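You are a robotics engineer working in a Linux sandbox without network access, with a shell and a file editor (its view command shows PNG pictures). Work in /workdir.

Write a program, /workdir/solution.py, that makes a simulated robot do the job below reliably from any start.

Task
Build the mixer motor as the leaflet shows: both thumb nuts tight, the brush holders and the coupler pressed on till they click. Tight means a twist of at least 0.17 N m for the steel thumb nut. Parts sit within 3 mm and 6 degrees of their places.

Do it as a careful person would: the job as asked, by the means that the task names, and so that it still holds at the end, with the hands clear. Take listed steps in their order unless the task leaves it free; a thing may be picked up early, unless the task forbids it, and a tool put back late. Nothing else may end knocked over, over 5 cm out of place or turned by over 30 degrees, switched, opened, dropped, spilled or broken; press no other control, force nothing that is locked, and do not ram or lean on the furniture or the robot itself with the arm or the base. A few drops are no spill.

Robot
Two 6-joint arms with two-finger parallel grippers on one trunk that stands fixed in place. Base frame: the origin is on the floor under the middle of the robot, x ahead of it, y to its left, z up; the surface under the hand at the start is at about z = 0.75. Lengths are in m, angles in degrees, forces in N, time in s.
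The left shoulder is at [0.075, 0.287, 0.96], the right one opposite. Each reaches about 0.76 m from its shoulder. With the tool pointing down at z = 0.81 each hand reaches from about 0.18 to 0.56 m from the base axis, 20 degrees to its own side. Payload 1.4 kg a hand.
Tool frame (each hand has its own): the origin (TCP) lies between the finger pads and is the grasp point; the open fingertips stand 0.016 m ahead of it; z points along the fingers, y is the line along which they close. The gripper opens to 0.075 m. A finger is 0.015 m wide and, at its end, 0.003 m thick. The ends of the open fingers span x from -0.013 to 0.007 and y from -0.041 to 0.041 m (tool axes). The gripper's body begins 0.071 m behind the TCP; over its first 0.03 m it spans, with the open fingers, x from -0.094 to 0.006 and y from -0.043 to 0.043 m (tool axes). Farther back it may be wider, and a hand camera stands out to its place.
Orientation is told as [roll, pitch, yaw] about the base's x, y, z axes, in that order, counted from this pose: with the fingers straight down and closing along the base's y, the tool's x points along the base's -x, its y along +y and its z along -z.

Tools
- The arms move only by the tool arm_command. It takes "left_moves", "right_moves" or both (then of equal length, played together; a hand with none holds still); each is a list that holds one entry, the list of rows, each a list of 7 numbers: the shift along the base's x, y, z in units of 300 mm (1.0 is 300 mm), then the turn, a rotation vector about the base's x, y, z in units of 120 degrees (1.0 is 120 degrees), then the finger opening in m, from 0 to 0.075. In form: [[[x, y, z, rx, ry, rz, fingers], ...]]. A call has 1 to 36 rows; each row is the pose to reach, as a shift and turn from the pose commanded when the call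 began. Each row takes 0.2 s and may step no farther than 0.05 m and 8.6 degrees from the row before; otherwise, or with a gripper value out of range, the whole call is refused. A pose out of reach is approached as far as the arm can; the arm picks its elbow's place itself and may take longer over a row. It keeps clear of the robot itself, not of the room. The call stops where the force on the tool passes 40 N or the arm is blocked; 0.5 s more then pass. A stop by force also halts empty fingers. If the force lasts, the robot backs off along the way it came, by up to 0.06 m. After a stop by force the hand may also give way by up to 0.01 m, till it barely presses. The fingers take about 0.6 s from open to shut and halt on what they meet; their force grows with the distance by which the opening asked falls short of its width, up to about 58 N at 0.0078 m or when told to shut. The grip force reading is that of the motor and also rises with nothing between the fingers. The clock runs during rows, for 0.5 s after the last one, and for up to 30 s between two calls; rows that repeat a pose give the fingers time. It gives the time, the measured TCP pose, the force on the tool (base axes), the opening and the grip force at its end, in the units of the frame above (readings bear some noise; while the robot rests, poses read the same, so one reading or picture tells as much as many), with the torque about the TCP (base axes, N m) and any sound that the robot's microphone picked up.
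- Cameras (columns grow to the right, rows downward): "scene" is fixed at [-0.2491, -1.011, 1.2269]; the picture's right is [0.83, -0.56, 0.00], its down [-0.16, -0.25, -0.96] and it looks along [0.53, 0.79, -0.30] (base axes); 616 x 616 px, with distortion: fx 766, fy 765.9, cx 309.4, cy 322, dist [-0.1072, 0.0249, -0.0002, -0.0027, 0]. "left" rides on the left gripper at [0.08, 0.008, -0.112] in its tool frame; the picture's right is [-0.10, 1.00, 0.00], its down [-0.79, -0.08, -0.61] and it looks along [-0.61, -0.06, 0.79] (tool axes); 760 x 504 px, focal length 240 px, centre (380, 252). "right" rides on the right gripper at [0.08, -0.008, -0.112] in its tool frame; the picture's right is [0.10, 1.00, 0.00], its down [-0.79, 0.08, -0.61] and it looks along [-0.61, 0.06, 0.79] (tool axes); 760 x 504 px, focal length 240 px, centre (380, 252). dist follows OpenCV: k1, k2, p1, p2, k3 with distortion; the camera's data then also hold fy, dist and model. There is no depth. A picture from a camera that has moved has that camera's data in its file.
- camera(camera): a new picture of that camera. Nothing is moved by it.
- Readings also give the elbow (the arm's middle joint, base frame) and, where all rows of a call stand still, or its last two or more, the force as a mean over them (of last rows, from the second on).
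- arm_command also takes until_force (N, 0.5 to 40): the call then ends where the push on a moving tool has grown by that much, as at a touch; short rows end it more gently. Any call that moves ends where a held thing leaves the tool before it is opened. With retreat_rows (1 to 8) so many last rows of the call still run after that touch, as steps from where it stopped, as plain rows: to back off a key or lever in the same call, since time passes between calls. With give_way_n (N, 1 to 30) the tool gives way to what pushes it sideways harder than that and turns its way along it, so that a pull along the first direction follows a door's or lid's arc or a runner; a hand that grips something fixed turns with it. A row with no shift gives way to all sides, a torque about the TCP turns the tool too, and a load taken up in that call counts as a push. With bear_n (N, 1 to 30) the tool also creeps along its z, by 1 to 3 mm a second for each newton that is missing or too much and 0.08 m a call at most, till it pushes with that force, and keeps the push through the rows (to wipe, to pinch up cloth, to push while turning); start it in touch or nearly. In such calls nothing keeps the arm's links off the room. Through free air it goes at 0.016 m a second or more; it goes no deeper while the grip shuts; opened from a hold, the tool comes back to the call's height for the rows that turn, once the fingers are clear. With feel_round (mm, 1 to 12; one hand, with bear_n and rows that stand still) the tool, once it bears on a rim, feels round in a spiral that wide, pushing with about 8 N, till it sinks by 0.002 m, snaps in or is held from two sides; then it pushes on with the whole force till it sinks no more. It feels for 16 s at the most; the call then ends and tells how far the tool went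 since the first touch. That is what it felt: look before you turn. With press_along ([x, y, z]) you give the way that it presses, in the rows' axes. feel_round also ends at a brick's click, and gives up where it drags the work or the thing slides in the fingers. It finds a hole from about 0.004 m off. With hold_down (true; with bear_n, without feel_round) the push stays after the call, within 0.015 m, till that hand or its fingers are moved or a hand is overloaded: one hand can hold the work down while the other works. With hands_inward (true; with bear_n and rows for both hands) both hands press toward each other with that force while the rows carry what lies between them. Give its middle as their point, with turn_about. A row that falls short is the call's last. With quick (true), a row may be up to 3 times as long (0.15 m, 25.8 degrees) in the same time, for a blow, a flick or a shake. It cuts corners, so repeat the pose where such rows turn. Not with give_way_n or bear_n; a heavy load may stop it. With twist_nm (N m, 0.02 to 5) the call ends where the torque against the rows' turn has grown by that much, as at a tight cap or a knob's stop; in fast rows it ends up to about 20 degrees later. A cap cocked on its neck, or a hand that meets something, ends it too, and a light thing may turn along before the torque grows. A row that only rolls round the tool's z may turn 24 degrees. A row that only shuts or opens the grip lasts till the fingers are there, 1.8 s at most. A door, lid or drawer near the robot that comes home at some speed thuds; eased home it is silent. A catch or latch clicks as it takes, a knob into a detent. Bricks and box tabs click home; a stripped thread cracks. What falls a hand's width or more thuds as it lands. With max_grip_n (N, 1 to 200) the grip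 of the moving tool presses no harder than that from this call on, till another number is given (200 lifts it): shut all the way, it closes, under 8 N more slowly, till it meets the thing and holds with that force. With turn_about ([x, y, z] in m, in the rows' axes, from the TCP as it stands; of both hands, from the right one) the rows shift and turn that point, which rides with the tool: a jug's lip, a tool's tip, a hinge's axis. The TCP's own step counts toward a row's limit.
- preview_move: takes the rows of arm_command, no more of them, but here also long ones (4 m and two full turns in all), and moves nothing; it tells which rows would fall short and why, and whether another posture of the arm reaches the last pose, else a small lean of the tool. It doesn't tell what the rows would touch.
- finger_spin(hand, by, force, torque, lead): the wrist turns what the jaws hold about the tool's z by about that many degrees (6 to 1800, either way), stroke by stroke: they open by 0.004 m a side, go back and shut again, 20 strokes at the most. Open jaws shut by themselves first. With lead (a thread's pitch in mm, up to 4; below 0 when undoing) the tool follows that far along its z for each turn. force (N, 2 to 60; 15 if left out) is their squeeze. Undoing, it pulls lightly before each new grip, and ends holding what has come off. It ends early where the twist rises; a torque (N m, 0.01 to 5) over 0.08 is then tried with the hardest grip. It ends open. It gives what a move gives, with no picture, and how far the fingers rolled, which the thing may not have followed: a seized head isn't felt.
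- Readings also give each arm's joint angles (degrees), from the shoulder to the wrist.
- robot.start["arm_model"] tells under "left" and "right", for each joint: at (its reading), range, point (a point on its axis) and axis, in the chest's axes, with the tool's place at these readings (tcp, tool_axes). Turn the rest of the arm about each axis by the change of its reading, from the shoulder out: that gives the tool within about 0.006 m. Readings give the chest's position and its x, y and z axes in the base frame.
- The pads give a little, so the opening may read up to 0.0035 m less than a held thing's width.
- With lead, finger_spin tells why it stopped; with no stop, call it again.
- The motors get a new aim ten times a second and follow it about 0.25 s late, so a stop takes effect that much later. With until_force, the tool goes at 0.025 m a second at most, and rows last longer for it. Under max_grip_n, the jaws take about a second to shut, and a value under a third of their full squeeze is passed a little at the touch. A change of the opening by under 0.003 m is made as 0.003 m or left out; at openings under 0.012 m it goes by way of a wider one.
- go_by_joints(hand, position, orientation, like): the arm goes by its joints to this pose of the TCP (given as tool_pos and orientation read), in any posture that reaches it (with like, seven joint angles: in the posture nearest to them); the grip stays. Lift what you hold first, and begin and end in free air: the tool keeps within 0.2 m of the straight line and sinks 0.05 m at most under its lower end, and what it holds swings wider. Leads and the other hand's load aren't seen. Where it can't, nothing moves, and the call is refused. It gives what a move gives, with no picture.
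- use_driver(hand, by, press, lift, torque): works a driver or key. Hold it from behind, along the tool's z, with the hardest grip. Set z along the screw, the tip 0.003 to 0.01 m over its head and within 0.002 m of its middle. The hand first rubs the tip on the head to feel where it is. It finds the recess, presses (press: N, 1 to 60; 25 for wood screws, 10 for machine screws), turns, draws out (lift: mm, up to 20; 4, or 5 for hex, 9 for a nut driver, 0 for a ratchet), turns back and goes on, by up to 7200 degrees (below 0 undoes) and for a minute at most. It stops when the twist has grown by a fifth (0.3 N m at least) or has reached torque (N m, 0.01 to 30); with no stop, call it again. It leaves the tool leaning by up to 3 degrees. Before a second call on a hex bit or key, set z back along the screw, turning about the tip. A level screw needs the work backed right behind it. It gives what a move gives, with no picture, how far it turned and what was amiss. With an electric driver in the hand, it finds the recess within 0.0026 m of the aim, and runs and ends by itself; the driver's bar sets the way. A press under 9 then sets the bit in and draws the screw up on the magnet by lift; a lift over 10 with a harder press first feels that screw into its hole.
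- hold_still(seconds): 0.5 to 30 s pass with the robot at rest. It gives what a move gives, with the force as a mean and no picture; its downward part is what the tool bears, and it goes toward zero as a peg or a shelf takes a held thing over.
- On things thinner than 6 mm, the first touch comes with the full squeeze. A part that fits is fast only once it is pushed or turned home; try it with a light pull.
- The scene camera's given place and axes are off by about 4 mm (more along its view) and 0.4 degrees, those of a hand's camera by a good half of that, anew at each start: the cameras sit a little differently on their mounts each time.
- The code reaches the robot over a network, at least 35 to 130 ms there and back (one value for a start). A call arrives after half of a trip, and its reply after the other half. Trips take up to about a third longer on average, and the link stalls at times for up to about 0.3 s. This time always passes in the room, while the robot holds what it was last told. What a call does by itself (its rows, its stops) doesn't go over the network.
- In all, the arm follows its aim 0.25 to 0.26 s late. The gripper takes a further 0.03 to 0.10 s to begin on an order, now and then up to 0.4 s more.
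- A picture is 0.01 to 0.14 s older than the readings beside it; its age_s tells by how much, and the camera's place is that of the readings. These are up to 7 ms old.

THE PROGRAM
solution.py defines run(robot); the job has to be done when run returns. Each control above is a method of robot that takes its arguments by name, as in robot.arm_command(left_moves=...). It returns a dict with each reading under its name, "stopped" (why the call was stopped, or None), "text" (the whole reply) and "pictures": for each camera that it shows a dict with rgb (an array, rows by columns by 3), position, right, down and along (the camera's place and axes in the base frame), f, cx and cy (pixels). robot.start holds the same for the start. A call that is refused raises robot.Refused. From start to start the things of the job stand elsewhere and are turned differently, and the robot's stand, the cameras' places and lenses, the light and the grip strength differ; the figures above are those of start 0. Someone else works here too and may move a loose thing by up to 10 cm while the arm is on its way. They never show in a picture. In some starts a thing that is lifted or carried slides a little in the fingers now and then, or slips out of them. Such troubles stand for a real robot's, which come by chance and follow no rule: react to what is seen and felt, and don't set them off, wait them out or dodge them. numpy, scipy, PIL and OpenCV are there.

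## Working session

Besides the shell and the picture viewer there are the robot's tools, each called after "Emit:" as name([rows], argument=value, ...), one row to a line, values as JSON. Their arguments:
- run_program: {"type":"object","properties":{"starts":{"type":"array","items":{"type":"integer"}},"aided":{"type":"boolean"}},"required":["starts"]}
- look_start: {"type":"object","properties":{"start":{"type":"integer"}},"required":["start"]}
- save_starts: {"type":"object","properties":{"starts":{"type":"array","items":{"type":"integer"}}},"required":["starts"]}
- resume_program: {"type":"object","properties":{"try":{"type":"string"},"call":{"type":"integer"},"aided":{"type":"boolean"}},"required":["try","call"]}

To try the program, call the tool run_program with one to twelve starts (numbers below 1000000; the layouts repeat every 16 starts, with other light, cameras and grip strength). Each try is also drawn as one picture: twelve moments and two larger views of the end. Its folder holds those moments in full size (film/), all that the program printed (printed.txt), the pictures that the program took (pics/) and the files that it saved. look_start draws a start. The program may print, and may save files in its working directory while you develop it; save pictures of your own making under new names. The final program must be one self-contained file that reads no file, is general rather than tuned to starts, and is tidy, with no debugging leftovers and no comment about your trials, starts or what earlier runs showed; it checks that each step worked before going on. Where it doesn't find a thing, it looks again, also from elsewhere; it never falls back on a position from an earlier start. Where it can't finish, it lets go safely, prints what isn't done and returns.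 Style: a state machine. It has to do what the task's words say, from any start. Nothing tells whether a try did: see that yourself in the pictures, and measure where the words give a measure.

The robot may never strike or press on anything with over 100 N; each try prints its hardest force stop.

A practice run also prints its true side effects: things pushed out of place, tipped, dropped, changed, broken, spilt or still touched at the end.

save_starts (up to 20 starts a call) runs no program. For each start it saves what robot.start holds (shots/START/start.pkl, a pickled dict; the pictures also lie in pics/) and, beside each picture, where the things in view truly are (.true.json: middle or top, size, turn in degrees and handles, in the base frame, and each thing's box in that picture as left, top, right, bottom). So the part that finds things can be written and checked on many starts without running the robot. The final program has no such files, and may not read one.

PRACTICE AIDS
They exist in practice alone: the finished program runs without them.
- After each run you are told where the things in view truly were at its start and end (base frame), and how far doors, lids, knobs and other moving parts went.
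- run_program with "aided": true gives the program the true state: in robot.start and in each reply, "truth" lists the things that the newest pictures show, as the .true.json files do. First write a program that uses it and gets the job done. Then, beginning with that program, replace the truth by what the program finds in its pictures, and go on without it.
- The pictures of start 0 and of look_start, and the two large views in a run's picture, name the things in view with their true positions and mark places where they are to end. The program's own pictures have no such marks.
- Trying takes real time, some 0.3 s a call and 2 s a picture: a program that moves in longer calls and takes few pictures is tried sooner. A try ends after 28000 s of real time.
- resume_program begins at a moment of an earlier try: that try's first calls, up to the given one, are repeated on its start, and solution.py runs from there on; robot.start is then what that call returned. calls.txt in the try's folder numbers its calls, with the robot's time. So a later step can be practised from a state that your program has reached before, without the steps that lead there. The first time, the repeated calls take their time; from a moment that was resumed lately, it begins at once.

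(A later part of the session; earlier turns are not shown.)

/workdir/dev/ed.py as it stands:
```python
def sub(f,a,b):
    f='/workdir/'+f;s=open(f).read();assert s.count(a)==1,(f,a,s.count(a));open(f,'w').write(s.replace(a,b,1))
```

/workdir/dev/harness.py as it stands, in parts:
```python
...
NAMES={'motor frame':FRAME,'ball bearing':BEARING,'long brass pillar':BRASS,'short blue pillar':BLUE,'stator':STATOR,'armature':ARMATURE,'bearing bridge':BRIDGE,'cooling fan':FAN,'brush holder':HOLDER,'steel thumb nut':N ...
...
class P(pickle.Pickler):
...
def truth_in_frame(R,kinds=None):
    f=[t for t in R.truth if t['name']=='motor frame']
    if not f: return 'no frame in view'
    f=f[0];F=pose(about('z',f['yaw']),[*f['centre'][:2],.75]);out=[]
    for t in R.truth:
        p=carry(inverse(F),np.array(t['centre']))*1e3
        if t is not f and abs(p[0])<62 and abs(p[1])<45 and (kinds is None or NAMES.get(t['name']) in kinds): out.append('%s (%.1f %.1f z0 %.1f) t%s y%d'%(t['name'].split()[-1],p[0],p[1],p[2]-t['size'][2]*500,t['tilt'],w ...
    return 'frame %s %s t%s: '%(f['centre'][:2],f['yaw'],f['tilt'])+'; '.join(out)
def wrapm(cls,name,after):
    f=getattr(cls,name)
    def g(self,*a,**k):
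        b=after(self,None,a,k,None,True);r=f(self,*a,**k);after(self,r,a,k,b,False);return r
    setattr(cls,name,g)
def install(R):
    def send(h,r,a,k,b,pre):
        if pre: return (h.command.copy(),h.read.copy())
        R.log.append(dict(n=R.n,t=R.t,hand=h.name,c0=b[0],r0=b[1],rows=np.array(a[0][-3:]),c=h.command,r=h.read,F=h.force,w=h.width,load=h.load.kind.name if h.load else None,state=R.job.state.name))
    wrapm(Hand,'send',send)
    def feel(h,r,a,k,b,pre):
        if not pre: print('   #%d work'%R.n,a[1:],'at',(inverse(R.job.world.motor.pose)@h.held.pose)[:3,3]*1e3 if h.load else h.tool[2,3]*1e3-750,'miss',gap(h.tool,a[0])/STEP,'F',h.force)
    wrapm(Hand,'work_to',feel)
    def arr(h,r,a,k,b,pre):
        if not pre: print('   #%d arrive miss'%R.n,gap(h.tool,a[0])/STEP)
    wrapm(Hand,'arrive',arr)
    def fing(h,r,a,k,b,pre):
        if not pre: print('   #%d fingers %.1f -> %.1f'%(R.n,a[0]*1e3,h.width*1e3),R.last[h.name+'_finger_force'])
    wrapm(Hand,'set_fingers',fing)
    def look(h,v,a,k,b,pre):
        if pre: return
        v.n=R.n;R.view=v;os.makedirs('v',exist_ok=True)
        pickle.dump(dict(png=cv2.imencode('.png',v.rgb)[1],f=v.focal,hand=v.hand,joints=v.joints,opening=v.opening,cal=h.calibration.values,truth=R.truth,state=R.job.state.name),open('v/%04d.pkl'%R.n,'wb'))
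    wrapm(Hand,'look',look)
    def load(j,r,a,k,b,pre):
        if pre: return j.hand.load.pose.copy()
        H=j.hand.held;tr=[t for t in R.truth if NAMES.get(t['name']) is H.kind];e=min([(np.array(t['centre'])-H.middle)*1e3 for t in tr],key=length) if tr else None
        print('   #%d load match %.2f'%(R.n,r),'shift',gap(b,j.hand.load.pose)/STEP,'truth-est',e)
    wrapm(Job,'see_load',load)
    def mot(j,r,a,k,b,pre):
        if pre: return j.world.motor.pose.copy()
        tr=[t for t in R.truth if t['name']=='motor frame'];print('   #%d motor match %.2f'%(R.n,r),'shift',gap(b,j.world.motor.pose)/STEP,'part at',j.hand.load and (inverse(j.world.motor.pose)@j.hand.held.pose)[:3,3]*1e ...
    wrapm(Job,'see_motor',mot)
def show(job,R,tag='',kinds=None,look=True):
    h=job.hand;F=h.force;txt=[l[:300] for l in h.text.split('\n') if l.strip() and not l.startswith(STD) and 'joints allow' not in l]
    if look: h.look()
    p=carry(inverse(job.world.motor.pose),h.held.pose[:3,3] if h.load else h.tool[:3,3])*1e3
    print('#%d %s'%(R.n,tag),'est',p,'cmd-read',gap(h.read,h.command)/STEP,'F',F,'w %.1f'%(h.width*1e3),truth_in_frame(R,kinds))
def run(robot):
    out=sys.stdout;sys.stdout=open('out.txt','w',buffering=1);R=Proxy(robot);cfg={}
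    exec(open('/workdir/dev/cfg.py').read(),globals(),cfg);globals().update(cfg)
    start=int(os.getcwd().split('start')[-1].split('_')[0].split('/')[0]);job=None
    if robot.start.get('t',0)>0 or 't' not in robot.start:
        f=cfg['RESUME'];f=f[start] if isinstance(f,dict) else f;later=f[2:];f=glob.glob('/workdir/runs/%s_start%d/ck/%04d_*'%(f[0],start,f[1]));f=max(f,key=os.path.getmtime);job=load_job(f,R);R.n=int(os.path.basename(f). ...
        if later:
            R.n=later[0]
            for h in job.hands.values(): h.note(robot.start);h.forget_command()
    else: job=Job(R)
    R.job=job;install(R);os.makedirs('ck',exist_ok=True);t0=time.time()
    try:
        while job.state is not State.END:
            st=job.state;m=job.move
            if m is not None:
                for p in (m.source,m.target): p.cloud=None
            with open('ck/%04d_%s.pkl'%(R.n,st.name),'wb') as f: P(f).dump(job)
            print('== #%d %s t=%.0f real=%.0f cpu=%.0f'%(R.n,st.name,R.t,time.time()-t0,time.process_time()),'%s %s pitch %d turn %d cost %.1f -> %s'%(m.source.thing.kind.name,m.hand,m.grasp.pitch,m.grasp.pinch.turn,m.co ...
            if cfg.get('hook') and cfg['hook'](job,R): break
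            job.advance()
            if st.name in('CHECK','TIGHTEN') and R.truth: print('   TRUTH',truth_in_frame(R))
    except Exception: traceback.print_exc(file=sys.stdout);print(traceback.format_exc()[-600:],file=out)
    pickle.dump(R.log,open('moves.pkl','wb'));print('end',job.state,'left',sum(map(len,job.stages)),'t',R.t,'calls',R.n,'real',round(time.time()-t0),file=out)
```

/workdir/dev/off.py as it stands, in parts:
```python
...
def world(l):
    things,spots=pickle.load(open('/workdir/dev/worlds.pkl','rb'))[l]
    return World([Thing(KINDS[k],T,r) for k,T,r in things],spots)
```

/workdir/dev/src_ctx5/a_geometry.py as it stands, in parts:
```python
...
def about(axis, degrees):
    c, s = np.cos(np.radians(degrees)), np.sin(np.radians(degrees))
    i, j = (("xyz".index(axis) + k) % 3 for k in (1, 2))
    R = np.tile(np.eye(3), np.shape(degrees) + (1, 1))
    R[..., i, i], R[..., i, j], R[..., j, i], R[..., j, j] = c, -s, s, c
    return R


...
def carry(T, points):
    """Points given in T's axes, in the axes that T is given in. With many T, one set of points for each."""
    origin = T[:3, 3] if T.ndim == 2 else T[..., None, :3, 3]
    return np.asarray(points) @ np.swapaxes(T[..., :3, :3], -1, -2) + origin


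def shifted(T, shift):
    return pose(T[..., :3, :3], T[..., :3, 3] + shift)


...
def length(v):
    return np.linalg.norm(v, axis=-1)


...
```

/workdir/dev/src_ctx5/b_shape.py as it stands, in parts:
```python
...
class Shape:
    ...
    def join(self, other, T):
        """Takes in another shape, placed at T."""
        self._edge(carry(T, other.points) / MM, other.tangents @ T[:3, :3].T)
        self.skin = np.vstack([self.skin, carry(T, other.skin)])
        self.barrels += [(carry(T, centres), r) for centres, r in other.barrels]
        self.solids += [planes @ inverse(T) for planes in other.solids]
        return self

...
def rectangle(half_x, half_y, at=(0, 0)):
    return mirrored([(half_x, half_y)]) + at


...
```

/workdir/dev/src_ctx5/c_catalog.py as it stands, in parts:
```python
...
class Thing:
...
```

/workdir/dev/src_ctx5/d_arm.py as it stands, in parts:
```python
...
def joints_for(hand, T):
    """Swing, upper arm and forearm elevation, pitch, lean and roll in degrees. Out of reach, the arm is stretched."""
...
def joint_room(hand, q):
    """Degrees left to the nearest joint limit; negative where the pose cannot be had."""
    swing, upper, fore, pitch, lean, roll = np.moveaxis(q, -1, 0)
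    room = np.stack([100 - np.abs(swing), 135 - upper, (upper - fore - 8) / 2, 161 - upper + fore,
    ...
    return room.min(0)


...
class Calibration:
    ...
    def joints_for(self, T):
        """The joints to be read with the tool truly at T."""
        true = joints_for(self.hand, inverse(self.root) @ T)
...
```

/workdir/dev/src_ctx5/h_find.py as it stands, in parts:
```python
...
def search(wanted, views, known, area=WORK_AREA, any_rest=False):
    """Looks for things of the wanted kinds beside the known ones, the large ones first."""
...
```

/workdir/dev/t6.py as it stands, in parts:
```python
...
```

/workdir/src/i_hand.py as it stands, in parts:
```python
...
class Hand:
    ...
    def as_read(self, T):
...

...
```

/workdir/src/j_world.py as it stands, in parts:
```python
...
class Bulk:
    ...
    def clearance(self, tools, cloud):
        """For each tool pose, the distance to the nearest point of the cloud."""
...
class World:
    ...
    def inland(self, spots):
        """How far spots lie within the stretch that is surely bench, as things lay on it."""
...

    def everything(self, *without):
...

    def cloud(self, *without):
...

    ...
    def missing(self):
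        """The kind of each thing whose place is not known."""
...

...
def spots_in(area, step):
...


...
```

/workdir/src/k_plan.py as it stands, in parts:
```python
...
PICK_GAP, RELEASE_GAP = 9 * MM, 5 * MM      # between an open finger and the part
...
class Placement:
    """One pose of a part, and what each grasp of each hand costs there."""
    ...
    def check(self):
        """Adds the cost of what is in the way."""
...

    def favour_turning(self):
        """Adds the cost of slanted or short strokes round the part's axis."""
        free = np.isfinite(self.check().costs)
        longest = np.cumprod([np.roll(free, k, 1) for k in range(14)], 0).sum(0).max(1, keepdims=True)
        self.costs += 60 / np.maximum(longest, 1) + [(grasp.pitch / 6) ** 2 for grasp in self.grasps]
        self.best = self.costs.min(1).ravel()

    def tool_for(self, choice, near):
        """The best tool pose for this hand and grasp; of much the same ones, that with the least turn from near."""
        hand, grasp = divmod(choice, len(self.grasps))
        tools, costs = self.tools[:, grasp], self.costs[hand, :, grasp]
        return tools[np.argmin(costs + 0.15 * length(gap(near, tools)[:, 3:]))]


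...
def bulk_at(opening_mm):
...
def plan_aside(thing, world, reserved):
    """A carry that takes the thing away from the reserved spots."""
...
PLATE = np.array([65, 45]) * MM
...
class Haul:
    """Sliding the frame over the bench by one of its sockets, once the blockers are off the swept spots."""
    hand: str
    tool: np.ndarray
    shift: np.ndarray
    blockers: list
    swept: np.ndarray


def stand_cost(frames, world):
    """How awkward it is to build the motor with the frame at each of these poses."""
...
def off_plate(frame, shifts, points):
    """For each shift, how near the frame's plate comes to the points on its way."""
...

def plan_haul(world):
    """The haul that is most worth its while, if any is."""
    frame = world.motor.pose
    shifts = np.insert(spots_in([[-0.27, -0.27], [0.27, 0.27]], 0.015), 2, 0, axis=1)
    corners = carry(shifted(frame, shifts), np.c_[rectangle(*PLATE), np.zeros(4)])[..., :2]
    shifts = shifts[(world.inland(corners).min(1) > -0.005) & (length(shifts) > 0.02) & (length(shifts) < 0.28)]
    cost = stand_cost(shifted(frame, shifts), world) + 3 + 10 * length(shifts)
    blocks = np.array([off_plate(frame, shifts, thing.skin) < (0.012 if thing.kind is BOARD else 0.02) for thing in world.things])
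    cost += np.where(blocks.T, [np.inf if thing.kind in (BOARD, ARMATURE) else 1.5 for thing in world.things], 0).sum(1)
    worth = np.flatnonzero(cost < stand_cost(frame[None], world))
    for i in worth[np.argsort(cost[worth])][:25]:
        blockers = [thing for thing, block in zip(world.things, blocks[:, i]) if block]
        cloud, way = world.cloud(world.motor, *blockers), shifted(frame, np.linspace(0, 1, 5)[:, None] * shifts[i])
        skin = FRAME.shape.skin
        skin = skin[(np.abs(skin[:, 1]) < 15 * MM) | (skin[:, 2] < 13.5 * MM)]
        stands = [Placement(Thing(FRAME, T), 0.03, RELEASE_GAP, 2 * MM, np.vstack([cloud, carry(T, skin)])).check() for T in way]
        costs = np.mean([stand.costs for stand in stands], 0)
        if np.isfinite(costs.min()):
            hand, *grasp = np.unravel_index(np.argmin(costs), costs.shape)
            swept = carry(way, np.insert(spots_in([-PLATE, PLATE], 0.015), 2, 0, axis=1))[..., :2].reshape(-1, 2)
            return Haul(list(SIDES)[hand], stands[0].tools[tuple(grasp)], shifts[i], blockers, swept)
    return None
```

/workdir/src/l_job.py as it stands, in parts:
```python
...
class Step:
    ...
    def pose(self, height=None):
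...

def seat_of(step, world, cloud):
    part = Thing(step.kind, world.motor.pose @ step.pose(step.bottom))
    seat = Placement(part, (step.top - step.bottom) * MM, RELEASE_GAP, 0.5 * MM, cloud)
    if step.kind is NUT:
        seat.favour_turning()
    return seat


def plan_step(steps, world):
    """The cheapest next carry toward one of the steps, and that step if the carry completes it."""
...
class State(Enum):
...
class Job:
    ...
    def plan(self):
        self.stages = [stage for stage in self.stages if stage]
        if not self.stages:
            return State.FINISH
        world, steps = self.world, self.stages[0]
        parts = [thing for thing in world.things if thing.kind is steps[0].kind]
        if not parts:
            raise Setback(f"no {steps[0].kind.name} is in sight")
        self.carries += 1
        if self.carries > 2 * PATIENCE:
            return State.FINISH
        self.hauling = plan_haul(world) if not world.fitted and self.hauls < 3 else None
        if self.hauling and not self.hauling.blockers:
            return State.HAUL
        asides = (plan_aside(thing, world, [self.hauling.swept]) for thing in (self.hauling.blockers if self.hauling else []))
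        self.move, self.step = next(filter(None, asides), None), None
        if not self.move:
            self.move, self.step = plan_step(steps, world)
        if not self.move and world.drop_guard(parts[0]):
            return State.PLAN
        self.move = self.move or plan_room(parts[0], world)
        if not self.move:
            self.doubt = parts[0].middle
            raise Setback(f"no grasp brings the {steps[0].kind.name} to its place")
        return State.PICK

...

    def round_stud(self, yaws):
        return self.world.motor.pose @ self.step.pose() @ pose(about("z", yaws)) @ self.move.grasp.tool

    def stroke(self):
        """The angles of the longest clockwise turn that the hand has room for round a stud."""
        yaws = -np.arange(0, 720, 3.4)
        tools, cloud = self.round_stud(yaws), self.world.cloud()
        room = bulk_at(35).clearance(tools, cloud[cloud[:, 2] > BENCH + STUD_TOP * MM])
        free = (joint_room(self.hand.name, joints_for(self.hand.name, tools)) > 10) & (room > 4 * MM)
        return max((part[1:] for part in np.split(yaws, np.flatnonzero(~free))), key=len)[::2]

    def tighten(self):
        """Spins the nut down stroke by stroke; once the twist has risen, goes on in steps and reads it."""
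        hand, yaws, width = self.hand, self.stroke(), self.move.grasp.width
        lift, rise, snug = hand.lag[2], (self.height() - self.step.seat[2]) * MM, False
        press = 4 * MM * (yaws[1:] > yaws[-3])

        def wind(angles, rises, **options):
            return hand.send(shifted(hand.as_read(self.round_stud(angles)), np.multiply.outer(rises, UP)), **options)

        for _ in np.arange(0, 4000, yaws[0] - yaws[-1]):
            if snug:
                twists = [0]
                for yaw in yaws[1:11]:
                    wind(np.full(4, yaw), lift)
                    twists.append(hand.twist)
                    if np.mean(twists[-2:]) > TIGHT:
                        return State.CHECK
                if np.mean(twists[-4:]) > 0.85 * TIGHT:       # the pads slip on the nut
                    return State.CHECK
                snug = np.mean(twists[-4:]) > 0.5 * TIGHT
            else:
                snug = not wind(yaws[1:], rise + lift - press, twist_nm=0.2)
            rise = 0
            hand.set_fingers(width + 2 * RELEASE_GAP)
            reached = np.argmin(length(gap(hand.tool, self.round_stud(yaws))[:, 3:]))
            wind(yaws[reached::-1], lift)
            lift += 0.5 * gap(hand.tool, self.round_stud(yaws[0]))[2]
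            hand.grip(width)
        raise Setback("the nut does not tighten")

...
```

```bash
cd /workdir; python3 - <<'E'
import sys; sys.path.insert(0,'dev')
from ed import sub
s=open('src/k_plan.py').read()
a=s.index('def plan_haul')
s=s[:a]+'''def plan_haul(world):
    """The haul that is most worth its while, if any is."""
    frame = world.motor.pose
    shifts = np.insert(spots_in([[-0.27, -0.27], [0.27, 0.27]], 0.015), 2, 0, axis=1)
    corners = carry(shifted(frame, shifts), np.c_[rectangle(*PLATE), np.zeros(4)])[..., :2]
    shifts = shifts[(world.inland(corners).min(1) > -0.005) & (length(shifts) > 0.02) & (length(shifts) < 0.28)]
    blocks = {thing: off_plate(frame, shifts, thing.skin) < (0.012 if thing.kind is BOARD else 0.02) for thing in world.things}
    cost = stand_cost(shifted(frame, shifts), world) + 3 + 10 * length(shifts)
    for thing, blocked in blocks.items():
        cost[blocked] += np.inf if thing.kind in (BOARD, ARMATURE) else 1 + (thing.kind.radius / 0.025) ** 2
    staying = stand_cost(frame[None], world)[0]
    for _ in range(30):
        if not (cost < staying).any():
            return None
        best = np.argmin(cost)
        cost[best] = np.inf
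        blockers = [thing for thing in world.things if blocks[thing][best]]
        way = shifted(frame, np.linspace(0, 1, 5)[:, None] * shifts[best])
        hand, tool = haul_grasp(way, world.cloud(world.motor, *blockers))
        if hand is None:
            continue
        swept = carry(way, np.insert(spots_in([-PLATE, PLATE], 0.015), 2, 0, axis=1))[..., :2].reshape(-1, 2)
        largest = max(blockers, key=lambda thing: thing.kind.radius, default=None)
        first = largest and plan_aside(largest, world, [swept])
        if first or not largest:
            return Haul(hand, tool, shifts[best], first)
        cost[blocks[largest]] = np.inf
    return None


def haul_grasp(way, cloud):
    """The hand, and its first tool pose, that best keeps hold of a socket through these poses of the frame."""
    skin = FRAME.shape.skin
    skin = skin[(np.abs(skin[:, 1]) < 15 * MM) | (skin[:, 2] < 13.5 * MM)]
    stands = [Placement(Thing(FRAME, T), 0.03, RELEASE_GAP, 2 * MM, np.vstack([cloud, carry(T, skin)])).check() for T in way]
    costs = sum(stand.costs for stand in stands)
    hand, *grasp = np.unravel_index(np.argmin(costs), costs.shape)
    return list(SIDES)[hand] if np.isfinite(costs.min()) else None, stands[0].tools[tuple(grasp)]
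'''
open('src/k_plan.py','w').write(s)
sub('src/k_plan.py','''    """Sliding the frame over the bench by one of its sockets, once the blockers are off the swept spots."""
    hand: str
    tool: np.ndarray
    shift: np.ndarray
    blockers: list
    swept: np.ndarray
''','''    """Sliding the frame over the bench by one of its sockets."""
    hand: str
    tool: np.ndarray
    shift: np.ndarray
    first: Move | None      # a carry that has to clear the way before
''')
sub('src/l_job.py','''        if self.hauling and not self.hauling.blockers:
            return State.HAUL
        asides = (plan_aside(thing, world, [self.hauling.swept]) for thing in (self.hauling.blockers if self.hauling else []))
        self.move, self.step = next(filter(None, asides), None), None
        if not self.move:
            self.move, self.step = plan_step(steps, world)
''','''        if self.hauling and not self.hauling.first:
            return State.HAUL
        self.move, self.step = (self.hauling.first, None) if self.hauling else plan_step(steps, world)
''')
E
cd dev; (python3 t6.py 0 1 2 3 4 5 6 7 > /tmp/o1 2>&1 &  python3 t6.py 8 9 10 11 12 13 14 15 > /tmp/o2 2>&1; wait); cat /tmp/o1 /tmp/o2
```

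```text
0 30s bea l0 0>|bra r0 0>|HAUL|bea l-8 3|bru r-44 12>|bru l0 1|bru l-44 13>|bru l0 1|bra r0 1|bra l-12 1|sta l0 0|arm r20 1|blu r0 1|blu r-12 1|bri l0 0|thu l0 5 s170|thu r0 11>|thu l0 7 s108|bea r-8 2|fan l4 0|cou l24 2
1 43s bra r0 0>|blu r0 0>|HAUL|bea l-24 5|bru r20 17>|bru l56 12>|bru r0 1|bru r0 17>|bru r-44 13>|bru r8 2|bra r0 1|bra r24 2|sta l20 2|arm r12 0|blu r0 1|blu r4 1|bri l24 2|thu r4 5 s176|thu r0 8 s95|bea l20 3|fan r0 0|cou l-12 2
2 36s bea l40 6|bru r-44 13>|bru r8 1|bru r0 16>|bru r56 12>|bru l8 1|bra l0 1|bra l8 1|sta l0 0|arm l16 1|blu r4 1|blu l0 1|bri l8 0|thu l4 6 s163|thu l0 7 s108|bea l0 1|fan l8 0|cou l0 1
3 48s sta r0 0>|HAUL|bea l40 6|bru r0 16>|bru r56 12>|bru r0 1|bru l4 17>|bru r56 12>|bru r8 1|bra r4 1|bra r12 1|sta r0 0|arm r12 1|blu r0 1|blu l20 2|bri l12 0|thu r4 5 s170|thu r-4 7 s102|bea r0 1|fan l12 0|cou l-8 1
4 37s sta r0 0>|HAUL|bea r-8 5|bru r0 16>|bru l56 12>|bru r4 1|bru r24 18>|bru r56 12>|bru r0 1|bra r4 1|bra r24 2|sta r0 0|arm r12 0|blu r-4 1|blu r20 2|bri l24 3|thu r0 5 s170|thu r0 7 s102|bea l20 3|fan l24 1|cou l32 3
5 33s HAUL|bea l-12 2|bru r-44 14>|bru l0 1|bru l-24 20>|bru l-44 12>|bru l0 1|bra l0 1|bra r36 4|sta l0 0|arm l32 3|blu l0 1|blu r-16 2|bri l4 0|thu r16 10>|thu l4 5 s197|thu r32 15>|thu l12 9 s54|bea l40 7|fan l16 1|cou l-8 1
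6 49s bri r4 0>|bra l-16 1>|bra l0 0>|HAUL|bea l40 6|bru r90 17>|bru r56 12>|bru l4 1|bru r-4 20>|bru r56 13>|bru l16 2|bra l0 1|bra l16 2|sta l12 1|arm r16 1|blu r0 1|blu r28 3|bri r8 1|thu r8 7 s122|thu l0 12>|thu r0 8 s102|bea l12 2|fan l24 1|cou l-12 1
7 47s bea r-16 4|bru r-44 12>|bru r0 1|bru r8 17>|bru r56 12>|bru r0 1|bra r0 1|bra r4 1|sta l0 1|arm r8 0|blu r0 1|blu r0 1|bri r0 1|thu r0 4 s217|thu r12 9 s54|bea l12 2|fan r0 0|cou l-12 1
8 45s bru l0 0>|thu l0 0>|blu l0 0>|HAUL|bea l-8 2|bru l0 16>|bru l56 12>|bru l0 1|bru r4 16>|bru r56 12>|bru l0 1|bra l0 1|bra l0 1|sta l0 0|arm r16 1|blu r0 1|blu l-4 1|bri l4 0|thu l0 4 s190|thu r0 8 s95|bea l0 1|fan l4 0|cou l0 1
9 34s bru l0 0>|blu r0 0>|HAUL|bea l-8 2|bru l56 12>|bru l0 1|bru l-44 13>|bru l0 1|bra r8 1|bra r24 2|sta l0 0|arm r20 1|blu l4 1|blu r4 1|bri l4 0|thu r4 8 s95|thu r20 9>|thu l0 4 s190|bea l0 1|fan l4 0|cou l-12 2
10 40s bru r0 0>|bra r0 0>|bra r0 0>|HAUL|bea r-8 4|bru l0 16>|bru l56 12>|bru r4 1|bru r-90 17>|bru r56 12>|bru r0 1|bra r0 1|bra r4 1|sta l32 4|arm r12 0|blu r24 2|blu r32 4|bri r4 0|thu r0 5 s170|thu r0 7 s108|bea r0 1|fan l28 3|cou r0 1
11 34s bru l0 0>|bea r0 0>|thu r0 0>|HAUL|bea r40 6|bru l56 12>|bru l4 1|bru r-44 13>|bru r8 2|bra r4 1|bra l4 1|sta l4 0|arm r16 1|blu r0 1|blu r12 1|bri r8 0|thu r8 8 s40|thu r12 10 s54|bea r-4 1|fan l8 0|cou l-8 1
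12 35s bea r0 0>|thu r0 0>|bra l0 0>|HAUL|bea r-12 2|bru r56 12>|bru l0 1|bru r-8 17>|bru l56 12>|bru r-4 1|bra l0 1|bra r20 2|sta l0 0|arm r20 1|blu r-4 1|blu r20 2|bri l4 0|thu l4 6 s163|thu r12 9 s54|bea l0 1|fan l8 0|cou l0 1
13 36s HAUL|bea l-8 5|bru r56 12>|bru l0 1|bru r-44 12>|bru l4 1|bra l0 1|bra l0 1|sta l-8 1|arm l12 0|blu l0 1|blu r0 1|bri l4 0|thu l0 5 s163|thu r4 11>|thu l0 7 s108|bea l0 1|fan l4 0|cou l0 1
14 37s bra l0 0>|HAUL|bea l40 6|bru r4 16>|bru r56 12>|bru l0 1|bru r-56 22>|bru l56 12>|bru l4 1|bra l0 1|bra r28 3|sta l0 0|arm l24 1|blu r-4 1|blu r28 3|bri l4 0|thu l0 5 s170|thu r12 9 s54|bea l0 1|fan l4 0|cou l-24 4
15 56s bea l0 5>|bea r-12 1|bru r4 16>|bru r56 12>|bru r0 1|bru l0 16>|bru l56 12>|bru r0 1|bra r0 1|bra r0 1|sta l0 4>|sta r0 0|arm r0 0|blu r0 1|blu r20 2|bri l0 4>|bri r0 0|thu r0 5 s210|thu l24 14>|thu r12 9 s54|bea l28 4|fan l32 3|cou l28 3
```

```bash
cd /workdir; python3 - <<'E'
import sys; sys.path.insert(0,'dev')
from ed import sub
s=open('src/k_plan.py').read()
a=s.index('    def favour_turning');b=s.index('    def tool_for')
s=s[:a]+s[b:]
open('src/k_plan.py','w').write(s)
s=open('src/l_job.py').read()
a=s.index('    def round_stud');b=s.index('    def tighten')
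s=s[:a]+'''    def stroke(self):
        seat = self.world.motor.pose @ self.step.pose()
        return longest_stroke(self.hand.name, seat, self.move.grasp, self.world.cloud())

'''+s[b:]
open('src/l_job.py','w').write(s)
sub('src/l_job.py','''def seat_of(step, world, cloud):
''','''def round_stud(seat, yaws, grasp):
    return seat @ pose(about("z", yaws)) @ grasp.tool


def longest_stroke(hand, seat, grasp, cloud):
    """The angles of the longest clockwise turn that the hand has room for round a nut's seat."""
    yaws = -np.arange(0, 720, 6.0)
    tools = round_stud(seat, yaws, grasp)
    free = joint_room(hand, joints_for(hand, tools)) > 9
    if free.any():
        free[free] = bulk_at(35).clearance(tools[free], cloud[cloud[:, 2] > BENCH + STUD_TOP * MM]) > 3 * MM
    return max((part[1:] for part in np.split(yaws, np.flatnonzero(~free))), key=len)


def seat_of(step, world, cloud):
''')
sub('src/l_job.py','''        seat.favour_turning()
''','''        for (i, hand), (j, grasp) in product(enumerate(SIDES), enumerate(seat.grasps)):
            stroke = longest_stroke(hand, world.motor.pose @ step.pose(), grasp, cloud) if abs(grasp.pitch) <= 32 else []
            seat.costs[i, :, j] += 200 / len(stroke) + (grasp.pitch / 6) ** 2 if len(stroke) > 6 else np.inf
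''')
sub('src/l_job.py','''        press = 4 * MM * (yaws[1:] > yaws[-3])

        def wind(angles, rises, **options):
            return hand.send(shifted(hand.as_read(self.round_stud(angles)), np.multiply.outer(rises, UP)), **options)

        for _ in np.arange(0, 4000, yaws[0] - yaws[-1]):
            if snug:
                twists = [0]
                for yaw in yaws[1:11]:
                    wind(np.full(4, yaw), lift)
''','''        tools = round_stud(self.world.motor.pose @ self.step.pose(), yaws, self.move.grasp)
        press = 4 * MM * (yaws[1:] > yaws[-3])

        def wind(poses, rises, **options):
            return hand.send(shifted(hand.as_read(poses), np.multiply.outer(rises, UP)), **options)

        for _ in np.arange(0, 4000, yaws[0] - yaws[-1]):
            if snug:
                twists = [0]
                for tool in tools[1:12]:
                    wind(np.array([tool] * 4), lift)
''')
sub('src/l_job.py','wind(yaws[1:], rise','wind(tools[1:], rise')
sub('src/l_job.py','''            reached = np.argmin(length(gap(hand.tool, self.round_stud(yaws))[:, 3:]))
            wind(yaws[reached::-1], lift)
            lift += 0.5 * gap(hand.tool, self.round_stud(yaws[0]))[2]
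''','''            reached = np.argmin(length(gap(hand.tool, tools)[:, 3:]))
            wind(tools[reached::-1], lift)
            lift += 0.5 * gap(hand.tool, tools[0])[2]
''')
s=open('dev/harness.py').read()
s=s.replace('''        if not pre: print('   #%d fingers %.1f -> %.1f'%(R.n,a[0]*1e3,h.width*1e3),R.last[h.name+'_finger_force'])''','''        if not pre and R.job.state.name!='TIGHTEN': print('   #%d fingers %.1f -> %.1f'%(R.n,a[0]*1e3,h.width*1e3),R.last[h.name+'_finger_force'])''')
s=s.replace('''    wrapm(Hand,'send',send)
''','''        if R.job.state.name=='TIGHTEN' and len(a[0])==4 and np.allclose(a[0][0],a[0][3]): print('   #%d twist %.2f lag %.1f'%(R.n,h.twist,np.degrees(gap(h.read,h.command)[5])))
    wrapm(Hand,'send',send)
''')
s=s.replace('''    wrapm(Job,'see_motor',mot)
''','''    wrapm(Job,'see_motor',mot)
    def fitd(j,r,a,k,b,pre):
        if not pre: print('   #%d FITTED'%R.n,j.step.kind.name,np.array(r))
    wrapm(Job,'see_fitted',fitd)
    def upd(w,r,a,k,b,pre):
        if pre: return list(w.things)
        print('   #%d UPDATE lost'%R.n,[(t.kind.name,t.middle) for t in b if t not in w.things],'found',[(t.kind.name,t.middle,t.rest) for t in w.things if t not in b],'missing',[k.name for k in w.missing()])
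        print('      truth',[(t['name'],t['centre'],t['tilt']) for t in R.truth if t['name'] in NAMES and t['centre'][2]<.83 and min(length(u.middle-t['centre']) for u in w.everything())>.005 and length((w.motor.middle-t['centre'])[:2])>.045])
    wrapm(World,'update',upd)
''')
s=s.replace("""if st.name in('CHECK','TIGHTEN') and R.truth: print('   TRUTH',truth_in_frame(R))""","""if st.name in('CHECK','HAUL') and R.truth: print('   TRUTH',truth_in_frame(R,[job.step.kind] if job.step else []))
            if os.path.exists('/workdir/STOP') or os.path.exists('STOP'): break""")
open('dev/harness.py','w').write(s)
E
echo "" > dev/cfg.py
cd dev; (python3 t6.py 0 5 7 > /tmp/o1 2>&1 &  python3 t6.py 11 12 15 > /tmp/o2 2>&1; wait); cat /tmp/o1 /tmp/o2 | grep -o '^[0-9]* [0-9]*s\|thu[^|]*\|Err.*' | tr '\n' '|'; sed -n '/^def run/,$p' harness.py | tail -8
```

```text
0 30s|thu l0 7 s174|thu r0 15>|thu l0 11 s108|5 31s|thu r16 11>|thu l4 6 s198|thu r32 21>|thu l0 14 s78|7 46s|thu r0 5 s222|thu r4 15>|thu l8 11 s138|11 38s|thu r0 0>|thu r12 11 s174|thu r16 14>|thu l8 9 s168|12 35s|thu r0 0>|thu l0 7 s168|thu r0 14>|thu l0 10 s114|15 53s|thu r0 6 s210|thu l24 20>|thu r0 14 s78|            with open('ck/%04d_%s.pkl'%(R.n,st.name),'wb') as f: P(f).dump(job)
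            print('== #%d %s t=%.0f real=%.0f cpu=%.0f'%(R.n,st.name,R.t,time.time()-t0,time.process_time()),'%s %s pitch %d turn %d cost %.1f -> %s'%(m.source.thing.kind.name,m.hand,m.grasp.pitch,m.grasp.pinch.turn,m.cost,job.step.seat if job.step else (m.target.thing.middle,m.target.thing.rest)) if st is State.PICK else '')
            if cfg.get('hook') and cfg['hook'](job,R): break
            job.advance()
            if st.name in('CHECK','HAUL') and R.truth: print('   TRUTH',truth_in_frame(R,[job.step.kind] if job.step else []))
            if os.path.exists('/workdir/STOP') or os.path.exists('STOP'): break
    except Exception: traceback.print_exc(file=sys.stdout);print(traceback.format_exc()[-600:],file=out)
    pickle.dump(R.log,open('moves.pkl','wb'));print('end',job.state,'left',sum(map(len,job.stages)),'t',R.t,'calls',R.n,'real',round(time.time()-t0),file=out)
```

```bash
cd /workdir; cat > dev/cfg.py <<'E'
def hook(job,R): return R.t>1700
E
cat > dev/sum.py <<'E'
import sys,glob,re
for d in sorted(glob.glob('/workdir/runs/%s_start*'%sys.argv[1]),key=lambda d:int(d.split('start')[-1])):
    L=open(d+'/out.txt').read().split('\n');st=[l for l in L if l.startswith('==')];print('#####',d.split('/')[-1],st[-1][:50])
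    cur=''
    for l in L:
        if l.startswith('=='):
            cur=l.split()[1]
            if ' PICK ' in l: part=' '.join(l.split()[6:])[:48]
        elif re.search('Setback|UPDATE|  truth \[|Traceback|Error|Not done|is built|could not',l): print('  ',cur,l[:330], '<'+part+'>' if 'Setback' in l and 'part' in dir() else '')
        elif 'arm_command' in l and 'torque grew' not in l and not re.search(r'heard: (snap|click)',l): print('  ',l[:230])
E
```

```text
(no output)
```

Emit:
run_program(starts=[32,33,34,35,36,37,38,39], aided=true)

```text
start 32: the program ran to its end; ended at 634 s after 440 calls; force stops 0; side effects: mx bearing0 is still touched; picture: runs/026_start32/film.png
truly, at the start (base frame, m): motor frame middle [0.485, 0.047, 0.804], turned -96.0 degrees; ball bearing middle [0.401, 0.122, 0.755], turned -180.0 degrees; ball bearing middle [0.455, -0.065, 0.755], turned 107.0 degrees; long brass pillar middle [0.404, -0.007, 0.769], turned -178.0 degrees; short blue pillar middle [0.454, -0.191, 0.76], turned 66.0 degrees; long brass pillar middle [0.342, -0.148, 0.769], turned 108.0 degrees; short blue pillar middle [0.314, -0.271, 0.76], turned -60.0 degrees; stator middle [0.366, 0.348, 0.766], turned 129.0 degrees; armature middle [0.5, -0.132, 0.811], turned 93.0 degrees; bearing bridge middle [0.484, 0.2, 0.756], turned 164.0 degrees; cooling fan middle [0.486, 0.377, 0.759], turned 145.0 degrees; brush holder middle [0.593, -0.06, 0.758], turned -5.0 degrees; steel thumb nut middle [0.417, -0.36, 0.757], turned 46.0 degrees; brush holder middle [0.435, -0.288, 0.758], turned 20.0 degrees; steel thumb nut middle [0.36, -0.049, 0.757], turned -161.0 degrees; black coupler middle [0.579, 0.05, 0.759], turned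 145.0 degrees
truly, at the end (base frame, m): motor frame middle [0.389, 0.054, 0.804], turned -96.0 degrees; ball bearing middle [0.241, 0.451, 0.987], turned -166.0 degrees; ball bearing middle [0.455, -0.065, 0.755], turned 107.0 degrees; long brass pillar middle [0.366, -0.216, 0.769], turned -174.0 degrees; short blue pillar middle [0.454, -0.191, 0.76], turned 66.0 degrees; long brass pillar middle [0.342, -0.148, 0.769], turned 108.0 degrees; short blue pillar middle [0.314, -0.271, 0.76], turned -60.0 degrees; stator middle [0.366, 0.348, 0.766], turned 129.0 degrees; armature middle [0.5, -0.132, 0.811], turned 93.0 degrees; bearing bridge middle [0.484, 0.2, 0.756], turned 164.0 degrees; cooling fan middle [0.486, 0.377, 0.759], turned 145.0 degrees; brush holder middle [0.593, -0.06, 0.758], turned -5.0 degrees; steel thumb nut middle [0.417, -0.36, 0.757], turned 46.0 degrees; brush holder middle [0.435, -0.288, 0.758], turned 20.0 degrees; steel thumb nut middle [0.36, -0.049, 0.757], turned -161.0 degrees; black coupler middle [0.579, 0.05, 0.759], turned 145.0 degrees
end State.END left 15 t 634.0 calls 440 real 998

start 33: the program ran to its end; ended at 1718 s after 1010 calls; force stops 0; side effects: mx coupler is still touched; picture: runs/026_start33/film.png
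truly, at the start (base frame, m): motor frame middle [0.529, -0.022, 0.804], turned 167.0 degrees; ball bearing middle [0.399, 0.271, 0.755], turned -171.0 degrees; ball bearing middle [0.581, 0.128, 0.755], turned -88.0 degrees; long brass pillar middle [0.619, -0.279, 0.769], turned 1.0 degrees; short blue pillar middle [0.408, -0.398, 0.76], turned -12.0 degrees; long brass pillar middle [0.429, -0.119, 0.769], turned 81.0 degrees; short blue pillar middle [0.402, -0.001, 0.76], turned 80.0 degrees; stator middle [0.474, 0.169, 0.766], turned -113.0 degrees; armature middle [0.467, -0.357, 0.811], turned 171.0 degrees; bearing bridge middle [0.427, 0.382, 0.756], turned 2.0 degrees; cooling fan middle [0.341, 0.041, 0.759], turned -66.0 degrees; brush holder middle [0.483, -0.269, 0.758], turned 138.0 degrees; steel thumb nut middle [0.446, -0.16, 0.757], turned 106.0 degrees; brush holder middle [0.6, -0.231, 0.758], turned -122.0 degrees; steel thumb nut middle [0.393, -0.239, 0.757], turned -35.0 degrees; black coupler middle [0.592, 0.268, 0.759], turned -148.0 degrees
truly, at the end (base frame, m): motor frame middle [0.408, 0.049, 0.804], turned 159.0 degrees; ball bearing middle [0.407, 0.049, 0.774], turned 159.0 degrees; ball bearing middle [0.407, 0.051, 0.855], turned -84.0 degrees; long brass pillar middle [0.445, 0.035, 0.783], turned 58.0 degrees; short blue pillar middle [0.37, 0.063, 0.832], turned 105.0 degrees; long brass pillar middle [0.371, 0.064, 0.783], turned -29.0 degrees; short blue pillar middle [0.445, 0.035, 0.832], turned -102.0 degrees; stator middle [0.407, 0.049, 0.812], turned 159.0 degrees; armature middle [0.408, 0.05, 0.83], turned -122.0 degrees; bearing bridge middle [0.407, 0.05, 0.848], turned -21.0 degrees; cooling fan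 middle [0.408, 0.051, 0.869], turned 119.0 degrees; brush holder middle [0.397, 0.023, 0.782], turned 160.0 degrees; steel thumb nut middle [0.445, 0.034, 0.857], turned 156.0 degrees; brush holder middle [0.418, 0.075, 0.782], turned 162.0 degrees; steel thumb nut middle [0.37, 0.063, 0.857], turned 114.0 degrees; black coupler middle [0.407, 0.05, 0.897], turned 177.0 degrees
end State.RECOVER left 1 t 1717.8 calls 1010 real 3002

start 34: the program ran to its end; ended at 1163 s after 652 calls; force stops 0; side effects: none; picture: runs/026_start34/film.png
truly, at the start (base frame, m): motor frame middle [0.41, 0.037, 0.804], turned -96.0 degrees; ball bearing middle [0.447, 0.344, 0.755], turned 143.0 degrees; ball bearing middle [0.234, -0.092, 0.755], turned -29.0 degrees; long brass pillar middle [0.486, 0.206, 0.769], turned -89.0 degrees; short blue pillar middle [0.334, 0.023, 0.76], turned 97.0 degrees; long brass pillar middle [0.254, -0.004, 0.769], turned -25.0 degrees; short blue pillar middle [0.272, -0.297, 0.76], turned 68.0 degrees; stator middle [0.236, 0.163, 0.766], turned 111.0 degrees; armature middle [0.374, -0.083, 0.811], turned -154.0 degrees; bearing bridge middle [0.402, 0.19, 0.756], turned 15.0 degrees; cooling fan middle [0.338, 0.374, 0.759], turned 93.0 degrees; brush holder middle [0.462, -0.356, 0.758], turned -41.0 degrees; steel thumb nut middle [0.495, 0.061, 0.757], turned -114.0 degrees; brush holder middle [0.368, -0.302, 0.758], turned -130.0 degrees; steel thumb nut middle [0.273, -0.172, 0.757], turned -178.0 degrees; black coupler middle [0.324, 0.29, 0.759], turned 113.0 degrees
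truly, at the end (base frame, m): motor frame middle [0.41, 0.037, 0.804], turned -97.0 degrees; ball bearing middle [0.41, 0.037, 0.855], turned 151.0 degrees; ball bearing middle [0.409, 0.037, 0.774], turned 53.0 degrees; long brass pillar middle [0.406, -0.003, 0.783], turned -69.0 degrees; short blue pillar middle [0.405, -0.002, 0.832], turned 40.0 degrees; stator middle [0.41, 0.038, 0.812], turned 83.0 degrees; armature middle [0.41, 0.037, 0.829], turned -146.0 degrees; bearing bridge middle [0.41, 0.038, 0.848], turned -97.0 degrees; cooling fan middle [0.409, 0.037, 0.869], turned 85.0 degrees; brush holder middle [0.382, 0.04, 0.783], turned -98.0 degrees; steel thumb nut middle [0.415, 0.077, 0.857], turned -149.0 degrees; brush holder middle [0.438, 0.034, 0.782], turned -97.0 degrees; steel thumb nut middle [0.405, -0.003, 0.857], turned -27.0 degrees; black coupler middle [0.41, 0.037, 0.888], turned 144.0 degrees; peg board middle [0.445, -0.175, 0.761], turned -90.0 degrees; casing middle [0.512, 0.64, 0.759], turned -95.0 degrees
end State.END left 0 t 1162.6 calls 652 real 2099

start 35: the program ran to its end; ended at 555 s after 363 calls; force stops 0; side effects: mx bearing0 is still touched; picture: runs/026_start35/film.png
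truly, at the start (base frame, m): motor frame middle [0.455, -0.031, 0.804], turned -84.0 degrees; ball bearing middle [0.391, 0.082, 0.755], turned 142.0 degrees; ball bearing middle [0.324, 0.063, 0.755], turned -69.0 degrees; long brass pillar middle [0.565, -0.241, 0.769], turned 42.0 degrees; short blue pillar middle [0.323, -0.125, 0.76], turned -21.0 degrees; long brass pillar middle [0.279, -0.122, 0.769], turned -111.0 degrees; short blue pillar middle [0.536, 0.011, 0.76], turned -49.0 degrees; stator middle [0.34, -0.032, 0.766], turned -110.0 degrees; armature middle [0.321, -0.299, 0.811], turned 93.0 degrees; bearing bridge middle [0.407, 0.196, 0.756], turned 149.0 degrees; cooling fan middle [0.43, 0.321, 0.759], turned 113.0 degrees; brush holder middle [0.477, 0.107, 0.758], turned 69.0 degrees; steel thumb nut middle [0.396, -0.23, 0.757], turned -135.0 degrees; brush holder middle [0.429, -0.138, 0.758], turned 128.0 degrees; steel thumb nut middle [0.484, -0.413, 0.757], turned 52.0 degrees; black coupler middle [0.28, 0.195, 0.759], turned 46.0 degrees
truly, at the end (base frame, m): motor frame middle [0.425, -0.026, 0.804], turned -86.0 degrees; ball bearing middle [0.238, -0.451, 0.981], turned 92.0 degrees; ball bearing middle [0.324, 0.063, 0.755], turned -69.0 degrees; long brass pillar middle [0.565, -0.241, 0.769], turned 42.0 degrees; short blue pillar middle [0.323, -0.125, 0.76], turned -21.0 degrees; long brass pillar middle [0.279, -0.122, 0.769], turned -111.0 degrees; short blue pillar middle [0.536, 0.011, 0.76], turned -49.0 degrees; stator middle [0.407, -0.317, 0.766], turned -150.0 degrees; armature middle [0.321, -0.299, 0.811], turned 93.0 degrees; bearing bridge middle [0.407, 0.196, 0.756], turned 149.0 degrees; cooling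 fan middle [0.43, 0.321, 0.759], turned 113.0 degrees; brush holder middle [0.477, 0.107, 0.758], turned 69.0 degrees; steel thumb nut middle [0.396, -0.23, 0.757], turned -135.0 degrees; brush holder middle [0.429, -0.138, 0.758], turned 128.0 degrees; steel thumb nut middle [0.484, -0.413, 0.757], turned 52.0 degrees; black coupler middle [0.28, 0.195, 0.759], turned 46.0 degrees
end State.END left 15 t 554.9 calls 363 real 769

start 36: the program ran to its end; ended at 1030 s after 618 calls; force stops 0; side effects: none; picture: runs/026_start36/film.png
truly, at the start (base frame, m): motor frame middle [0.505, -0.095, 0.804], turned 88.0 degrees; ball bearing middle [0.422, 0.105, 0.755], turned 98.0 degrees; ball bearing middle [0.508, 0.088, 0.755], turned 171.0 degrees; long brass pillar middle [0.519, -0.25, 0.777], turned 62.0 degrees; short blue pillar middle [0.578, -0.342, 0.76], turned -109.0 degrees; long brass pillar middle [0.611, -0.177, 0.769], turned 140.0 degrees; short blue pillar middle [0.601, -0.267, 0.76], turned -141.0 degrees; stator middle [0.358, -0.116, 0.766], turned 29.0 degrees; armature middle [0.375, -0.289, 0.811], turned -117.0 degrees; bearing bridge middle [0.535, 0.281, 0.756], turned -14.0 degrees; cooling fan middle [0.56, 0.153, 0.759], turned 178.0 degrees; brush holder middle [0.6, -0.112, 0.758], turned -74.0 degrees; steel thumb nut middle [0.474, 0.025, 0.757], turned 165.0 degrees; brush holder middle [0.404, 0.019, 0.758], turned -154.0 degrees; steel thumb nut middle [0.415, -0.322, 0.757], turned 123.0 degrees; black coupler middle [0.587, 0.017, 0.759], turned -178.0 degrees
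truly, at the end (base frame, m): motor frame middle [0.432, -0.087, 0.804], turned 85.0 degrees; ball bearing middle [0.422, 0.105, 0.755], turned 98.0 degrees; ball bearing middle [0.432, -0.087, 0.774], turned 158.0 degrees; long brass pillar middle [0.429, -0.126, 0.783], turned 98.0 degrees; short blue pillar middle [0.429, -0.126, 0.832], turned -119.0 degrees; long brass pillar middle [0.436, -0.046, 0.783], turned 159.0 degrees; short blue pillar middle [0.436, -0.047, 0.832], turned -104.0 degrees; stator middle [0.433, -0.087, 0.812], turned 85.0 degrees; armature middle [0.432, -0.087, 0.829], turned -172.0 degrees; bearing bridge middle [0.432, -0.087, 0.848], turned -96.0 degrees; cooling fan middle [0.56, 0.153, 0.759], turned 178.0 degrees; brush holder middle [0.46, -0.089, 0.783], turned 83.0 degrees; steel thumb nut middle [0.461, -0.01, 0.763], turned 175.0 degrees; brush holder middle [0.404, -0.084, 0.783], turned 84.0 degrees; steel thumb nut middle [0.436, -0.047, 0.857], turned -93.0 degrees; black coupler middle [0.587, 0.017, 0.759], turned -178.0 degrees
end State.END left 4 t 1030.1 calls 618 real 1471

start 37: the program ran to its end; ended at 678 s after 409 calls; force stops 0; side effects: none; picture: runs/026_start37/film.png
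truly, at the start (base frame, m): motor frame middle [0.56, 0.125, 0.804], turned -179.0 degrees; ball bearing middle [0.56, 0.343, 0.755], turned 117.0 degrees; ball bearing middle [0.638, 0.009, 0.755], turned 16.0 degrees; long brass pillar middle [0.373, 0.0, 0.769], turned -147.0 degrees; short blue pillar middle [0.419, 0.029, 0.76], turned 110.0 degrees; long brass pillar middle [0.475, -0.273, 0.769], turned 160.0 degrees; short blue pillar middle [0.429, -0.277, 0.76], turned -160.0 degrees; stator middle [0.41, 0.267, 0.766], turned -104.0 degrees; armature middle [0.466, -0.112, 0.811], turned 115.0 degrees; bearing bridge middle [0.56, 0.256, 0.756], turned 88.0 degrees; cooling fan middle [0.551, 0.483, 0.759], turned 172.0 degrees; brush holder middle [0.641, 0.267, 0.758], turned 149.0 degrees; steel thumb nut middle [0.529, -0.039, 0.757], turned -139.0 degrees; brush holder middle [0.415, -0.191, 0.758], turned 86.0 degrees; steel thumb nut middle [0.656, -0.228, 0.757], turned -168.0 degrees; black coupler middle [0.513, 0.019, 0.759], turned -62.0 degrees
truly, at the end (base frame, m): motor frame middle [0.46, 0.118, 0.804], turned -176.0 degrees; ball bearing middle [0.46, 0.118, 0.774], turned 94.0 degrees; ball bearing middle [0.625, 0.005, 0.755], turned 57.0 degrees; long brass pillar middle [0.373, 0.0, 0.769], turned -147.0 degrees; short blue pillar middle [0.493, 0.404, 0.76], turned 121.0 degrees; long brass pillar middle [0.475, -0.273, 0.769], turned 160.0 degrees; short blue pillar middle [0.401, -0.059, 0.76], turned -69.0 degrees; stator middle [0.41, 0.267, 0.766], turned -104.0 degrees; armature middle [0.466, -0.112, 0.811], turned 115.0 degrees; bearing bridge middle [0.56, 0.256, 0.756], turned 88.0 degrees; cooling fan middle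 [0.551, 0.483, 0.759], turned 172.0 degrees; brush holder middle [0.458, 0.146, 0.783], turned 4.0 degrees; steel thumb nut middle [0.529, -0.039, 0.757], turned -139.0 degrees; brush holder middle [0.418, -0.183, 0.761], turned -79.0 degrees; steel thumb nut middle [0.656, -0.228, 0.757], turned -168.0 degrees; black coupler middle [0.475, -0.065, 0.759], turned -69.0 degrees
end State.END left 13 t 678.3 calls 409 real 819

start 38: the program ran to its end; ended at 1731 s after 1050 calls; force stops 0; side effects: mx coupler is still touched; mx coupler does not stay where it was left; picture: runs/026_start38/film.png
truly, at the start (base frame, m): motor frame middle [0.601, 0.037, 0.804], turned 94.0 degrees; ball bearing middle [0.479, 0.414, 0.755], turned -59.0 degrees; ball bearing middle [0.524, 0.334, 0.755], turned -112.0 degrees; long brass pillar middle [0.478, 0.061, 0.769], turned -84.0 degrees; short blue pillar middle [0.476, -0.156, 0.76], turned -16.0 degrees; long brass pillar middle [0.509, -0.004, 0.769], turned -167.0 degrees; short blue pillar middle [0.644, -0.257, 0.76], turned 177.0 degrees; stator middle [0.558, 0.227, 0.766], turned -50.0 degrees; armature middle [0.429, -0.242, 0.811], turned -76.0 degrees; bearing bridge middle [0.388, 0.07, 0.756], turned 100.0 degrees; cooling fan middle [0.624, 0.329, 0.759], turned -83.0 degrees; brush holder middle [0.499, -0.226, 0.758], turned 150.0 degrees; steel thumb nut middle [0.521, -0.142, 0.757], turned 77.0 degrees; brush holder middle [0.374, -0.248, 0.758], turned -155.0 degrees; steel thumb nut middle [0.475, 0.114, 0.757], turned 156.0 degrees; black coupler middle [0.452, 0.186, 0.759], turned -156.0 degrees
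truly, at the end (base frame, m): motor frame middle [0.429, -0.009, 0.804], turned 98.0 degrees; ball bearing middle [0.429, -0.009, 0.855], turned -142.0 degrees; ball bearing middle [0.429, -0.009, 0.774], turned -114.0 degrees; long brass pillar middle [0.434, -0.05, 0.783], turned 47.0 degrees; short blue pillar middle [0.433, -0.049, 0.832], turned -33.0 degrees; long brass pillar middle [0.424, 0.03, 0.783], turned -89.0 degrees; short blue pillar middle [0.424, 0.03, 0.832], turned 176.0 degrees; stator middle [0.429, -0.009, 0.812], turned -82.0 degrees; armature middle [0.429, -0.009, 0.83], turned -16.0 degrees; bearing bridge middle [0.429, -0.009, 0.848], turned 97.0 degrees; cooling fan middle [0.43, -0.009, 0.869], turned -156.0 degrees; brush holder middle [0.401, -0.013, 0.783], turned -81.0 degrees; steel thumb nut middle [0.434, -0.049, 0.857], turned -19.0 degrees; brush holder middle [0.457, -0.006, 0.782], turned -82.0 degrees; steel thumb nut middle [0.423, 0.03, 0.857], turned 178.0 degrees; black coupler middle [0.431, -0.009, 0.893], turned -55.0 degrees
end State.RECOVER left 1 t 1730.7 calls 1050 real 3547

start 39: the program ran to its end; ended at 1372 s after 841 calls; force stops 0; side effects: mx nut0 is still touched; picture: runs/026_start39/film.png
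truly, at the start (base frame, m): motor frame middle [0.367, -0.063, 0.804], turned 41.0 degrees; ball bearing middle [0.404, 0.313, 0.755], turned -7.0 degrees; ball bearing middle [0.45, 0.12, 0.755], turned 18.0 degrees; long brass pillar middle [0.308, 0.069, 0.769], turned -54.0 degrees; short blue pillar middle [0.29, -0.353, 0.76], turned 157.0 degrees; long brass pillar middle [0.454, -0.316, 0.769], turned 35.0 degrees; short blue pillar middle [0.34, -0.274, 0.76], turned 137.0 degrees; stator middle [0.338, 0.144, 0.766], turned -163.0 degrees; armature middle [0.309, -0.203, 0.811], turned 16.0 degrees; bearing bridge middle [0.208, -0.029, 0.756], turned 43.0 degrees; cooling fan middle [0.196, 0.13, 0.759], turned -66.0 degrees; brush holder middle [0.45, -0.246, 0.758], turned -165.0 degrees; steel thumb nut middle [0.452, -0.194, 0.757], turned 95.0 degrees; brush holder middle [0.314, -0.473, 0.758], turned -68.0 degrees; steel thumb nut middle [0.253, -0.227, 0.757], turned 34.0 degrees; black coupler middle [0.431, 0.177, 0.759], turned 72.0 degrees
truly, at the end (base frame, m): motor frame middle [0.367, -0.063, 0.804], turned 41.0 degrees; ball bearing middle [0.367, -0.062, 0.774], turned -115.0 degrees; ball bearing middle [0.45, 0.12, 0.755], turned 18.0 degrees; long brass pillar middle [0.398, -0.036, 0.783], turned -79.0 degrees; short blue pillar middle [0.397, -0.036, 0.832], turned 105.0 degrees; long brass pillar middle [0.337, -0.088, 0.783], turned 60.0 degrees; short blue pillar middle [0.337, -0.088, 0.832], turned 133.0 degrees; stator middle [0.367, -0.062, 0.812], turned -138.0 degrees; armature middle [0.367, -0.062, 0.829], turned 53.0 degrees; bearing bridge middle [0.367, -0.063, 0.848], turned 41.0 degrees; cooling fan middle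 [0.196, 0.13, 0.759], turned -66.0 degrees; brush holder middle [0.349, -0.041, 0.782], turned 44.0 degrees; steel thumb nut middle [0.24, -0.449, 0.981], turned 91.0 degrees; brush holder middle [0.385, -0.084, 0.782], turned -141.0 degrees; steel thumb nut middle [0.397, -0.036, 0.857], turned 128.0 degrees; black coupler middle [0.431, 0.177, 0.759], turned 72.0 degrees
end State.END left 5 t 1371.5 calls 841 real 2543
```

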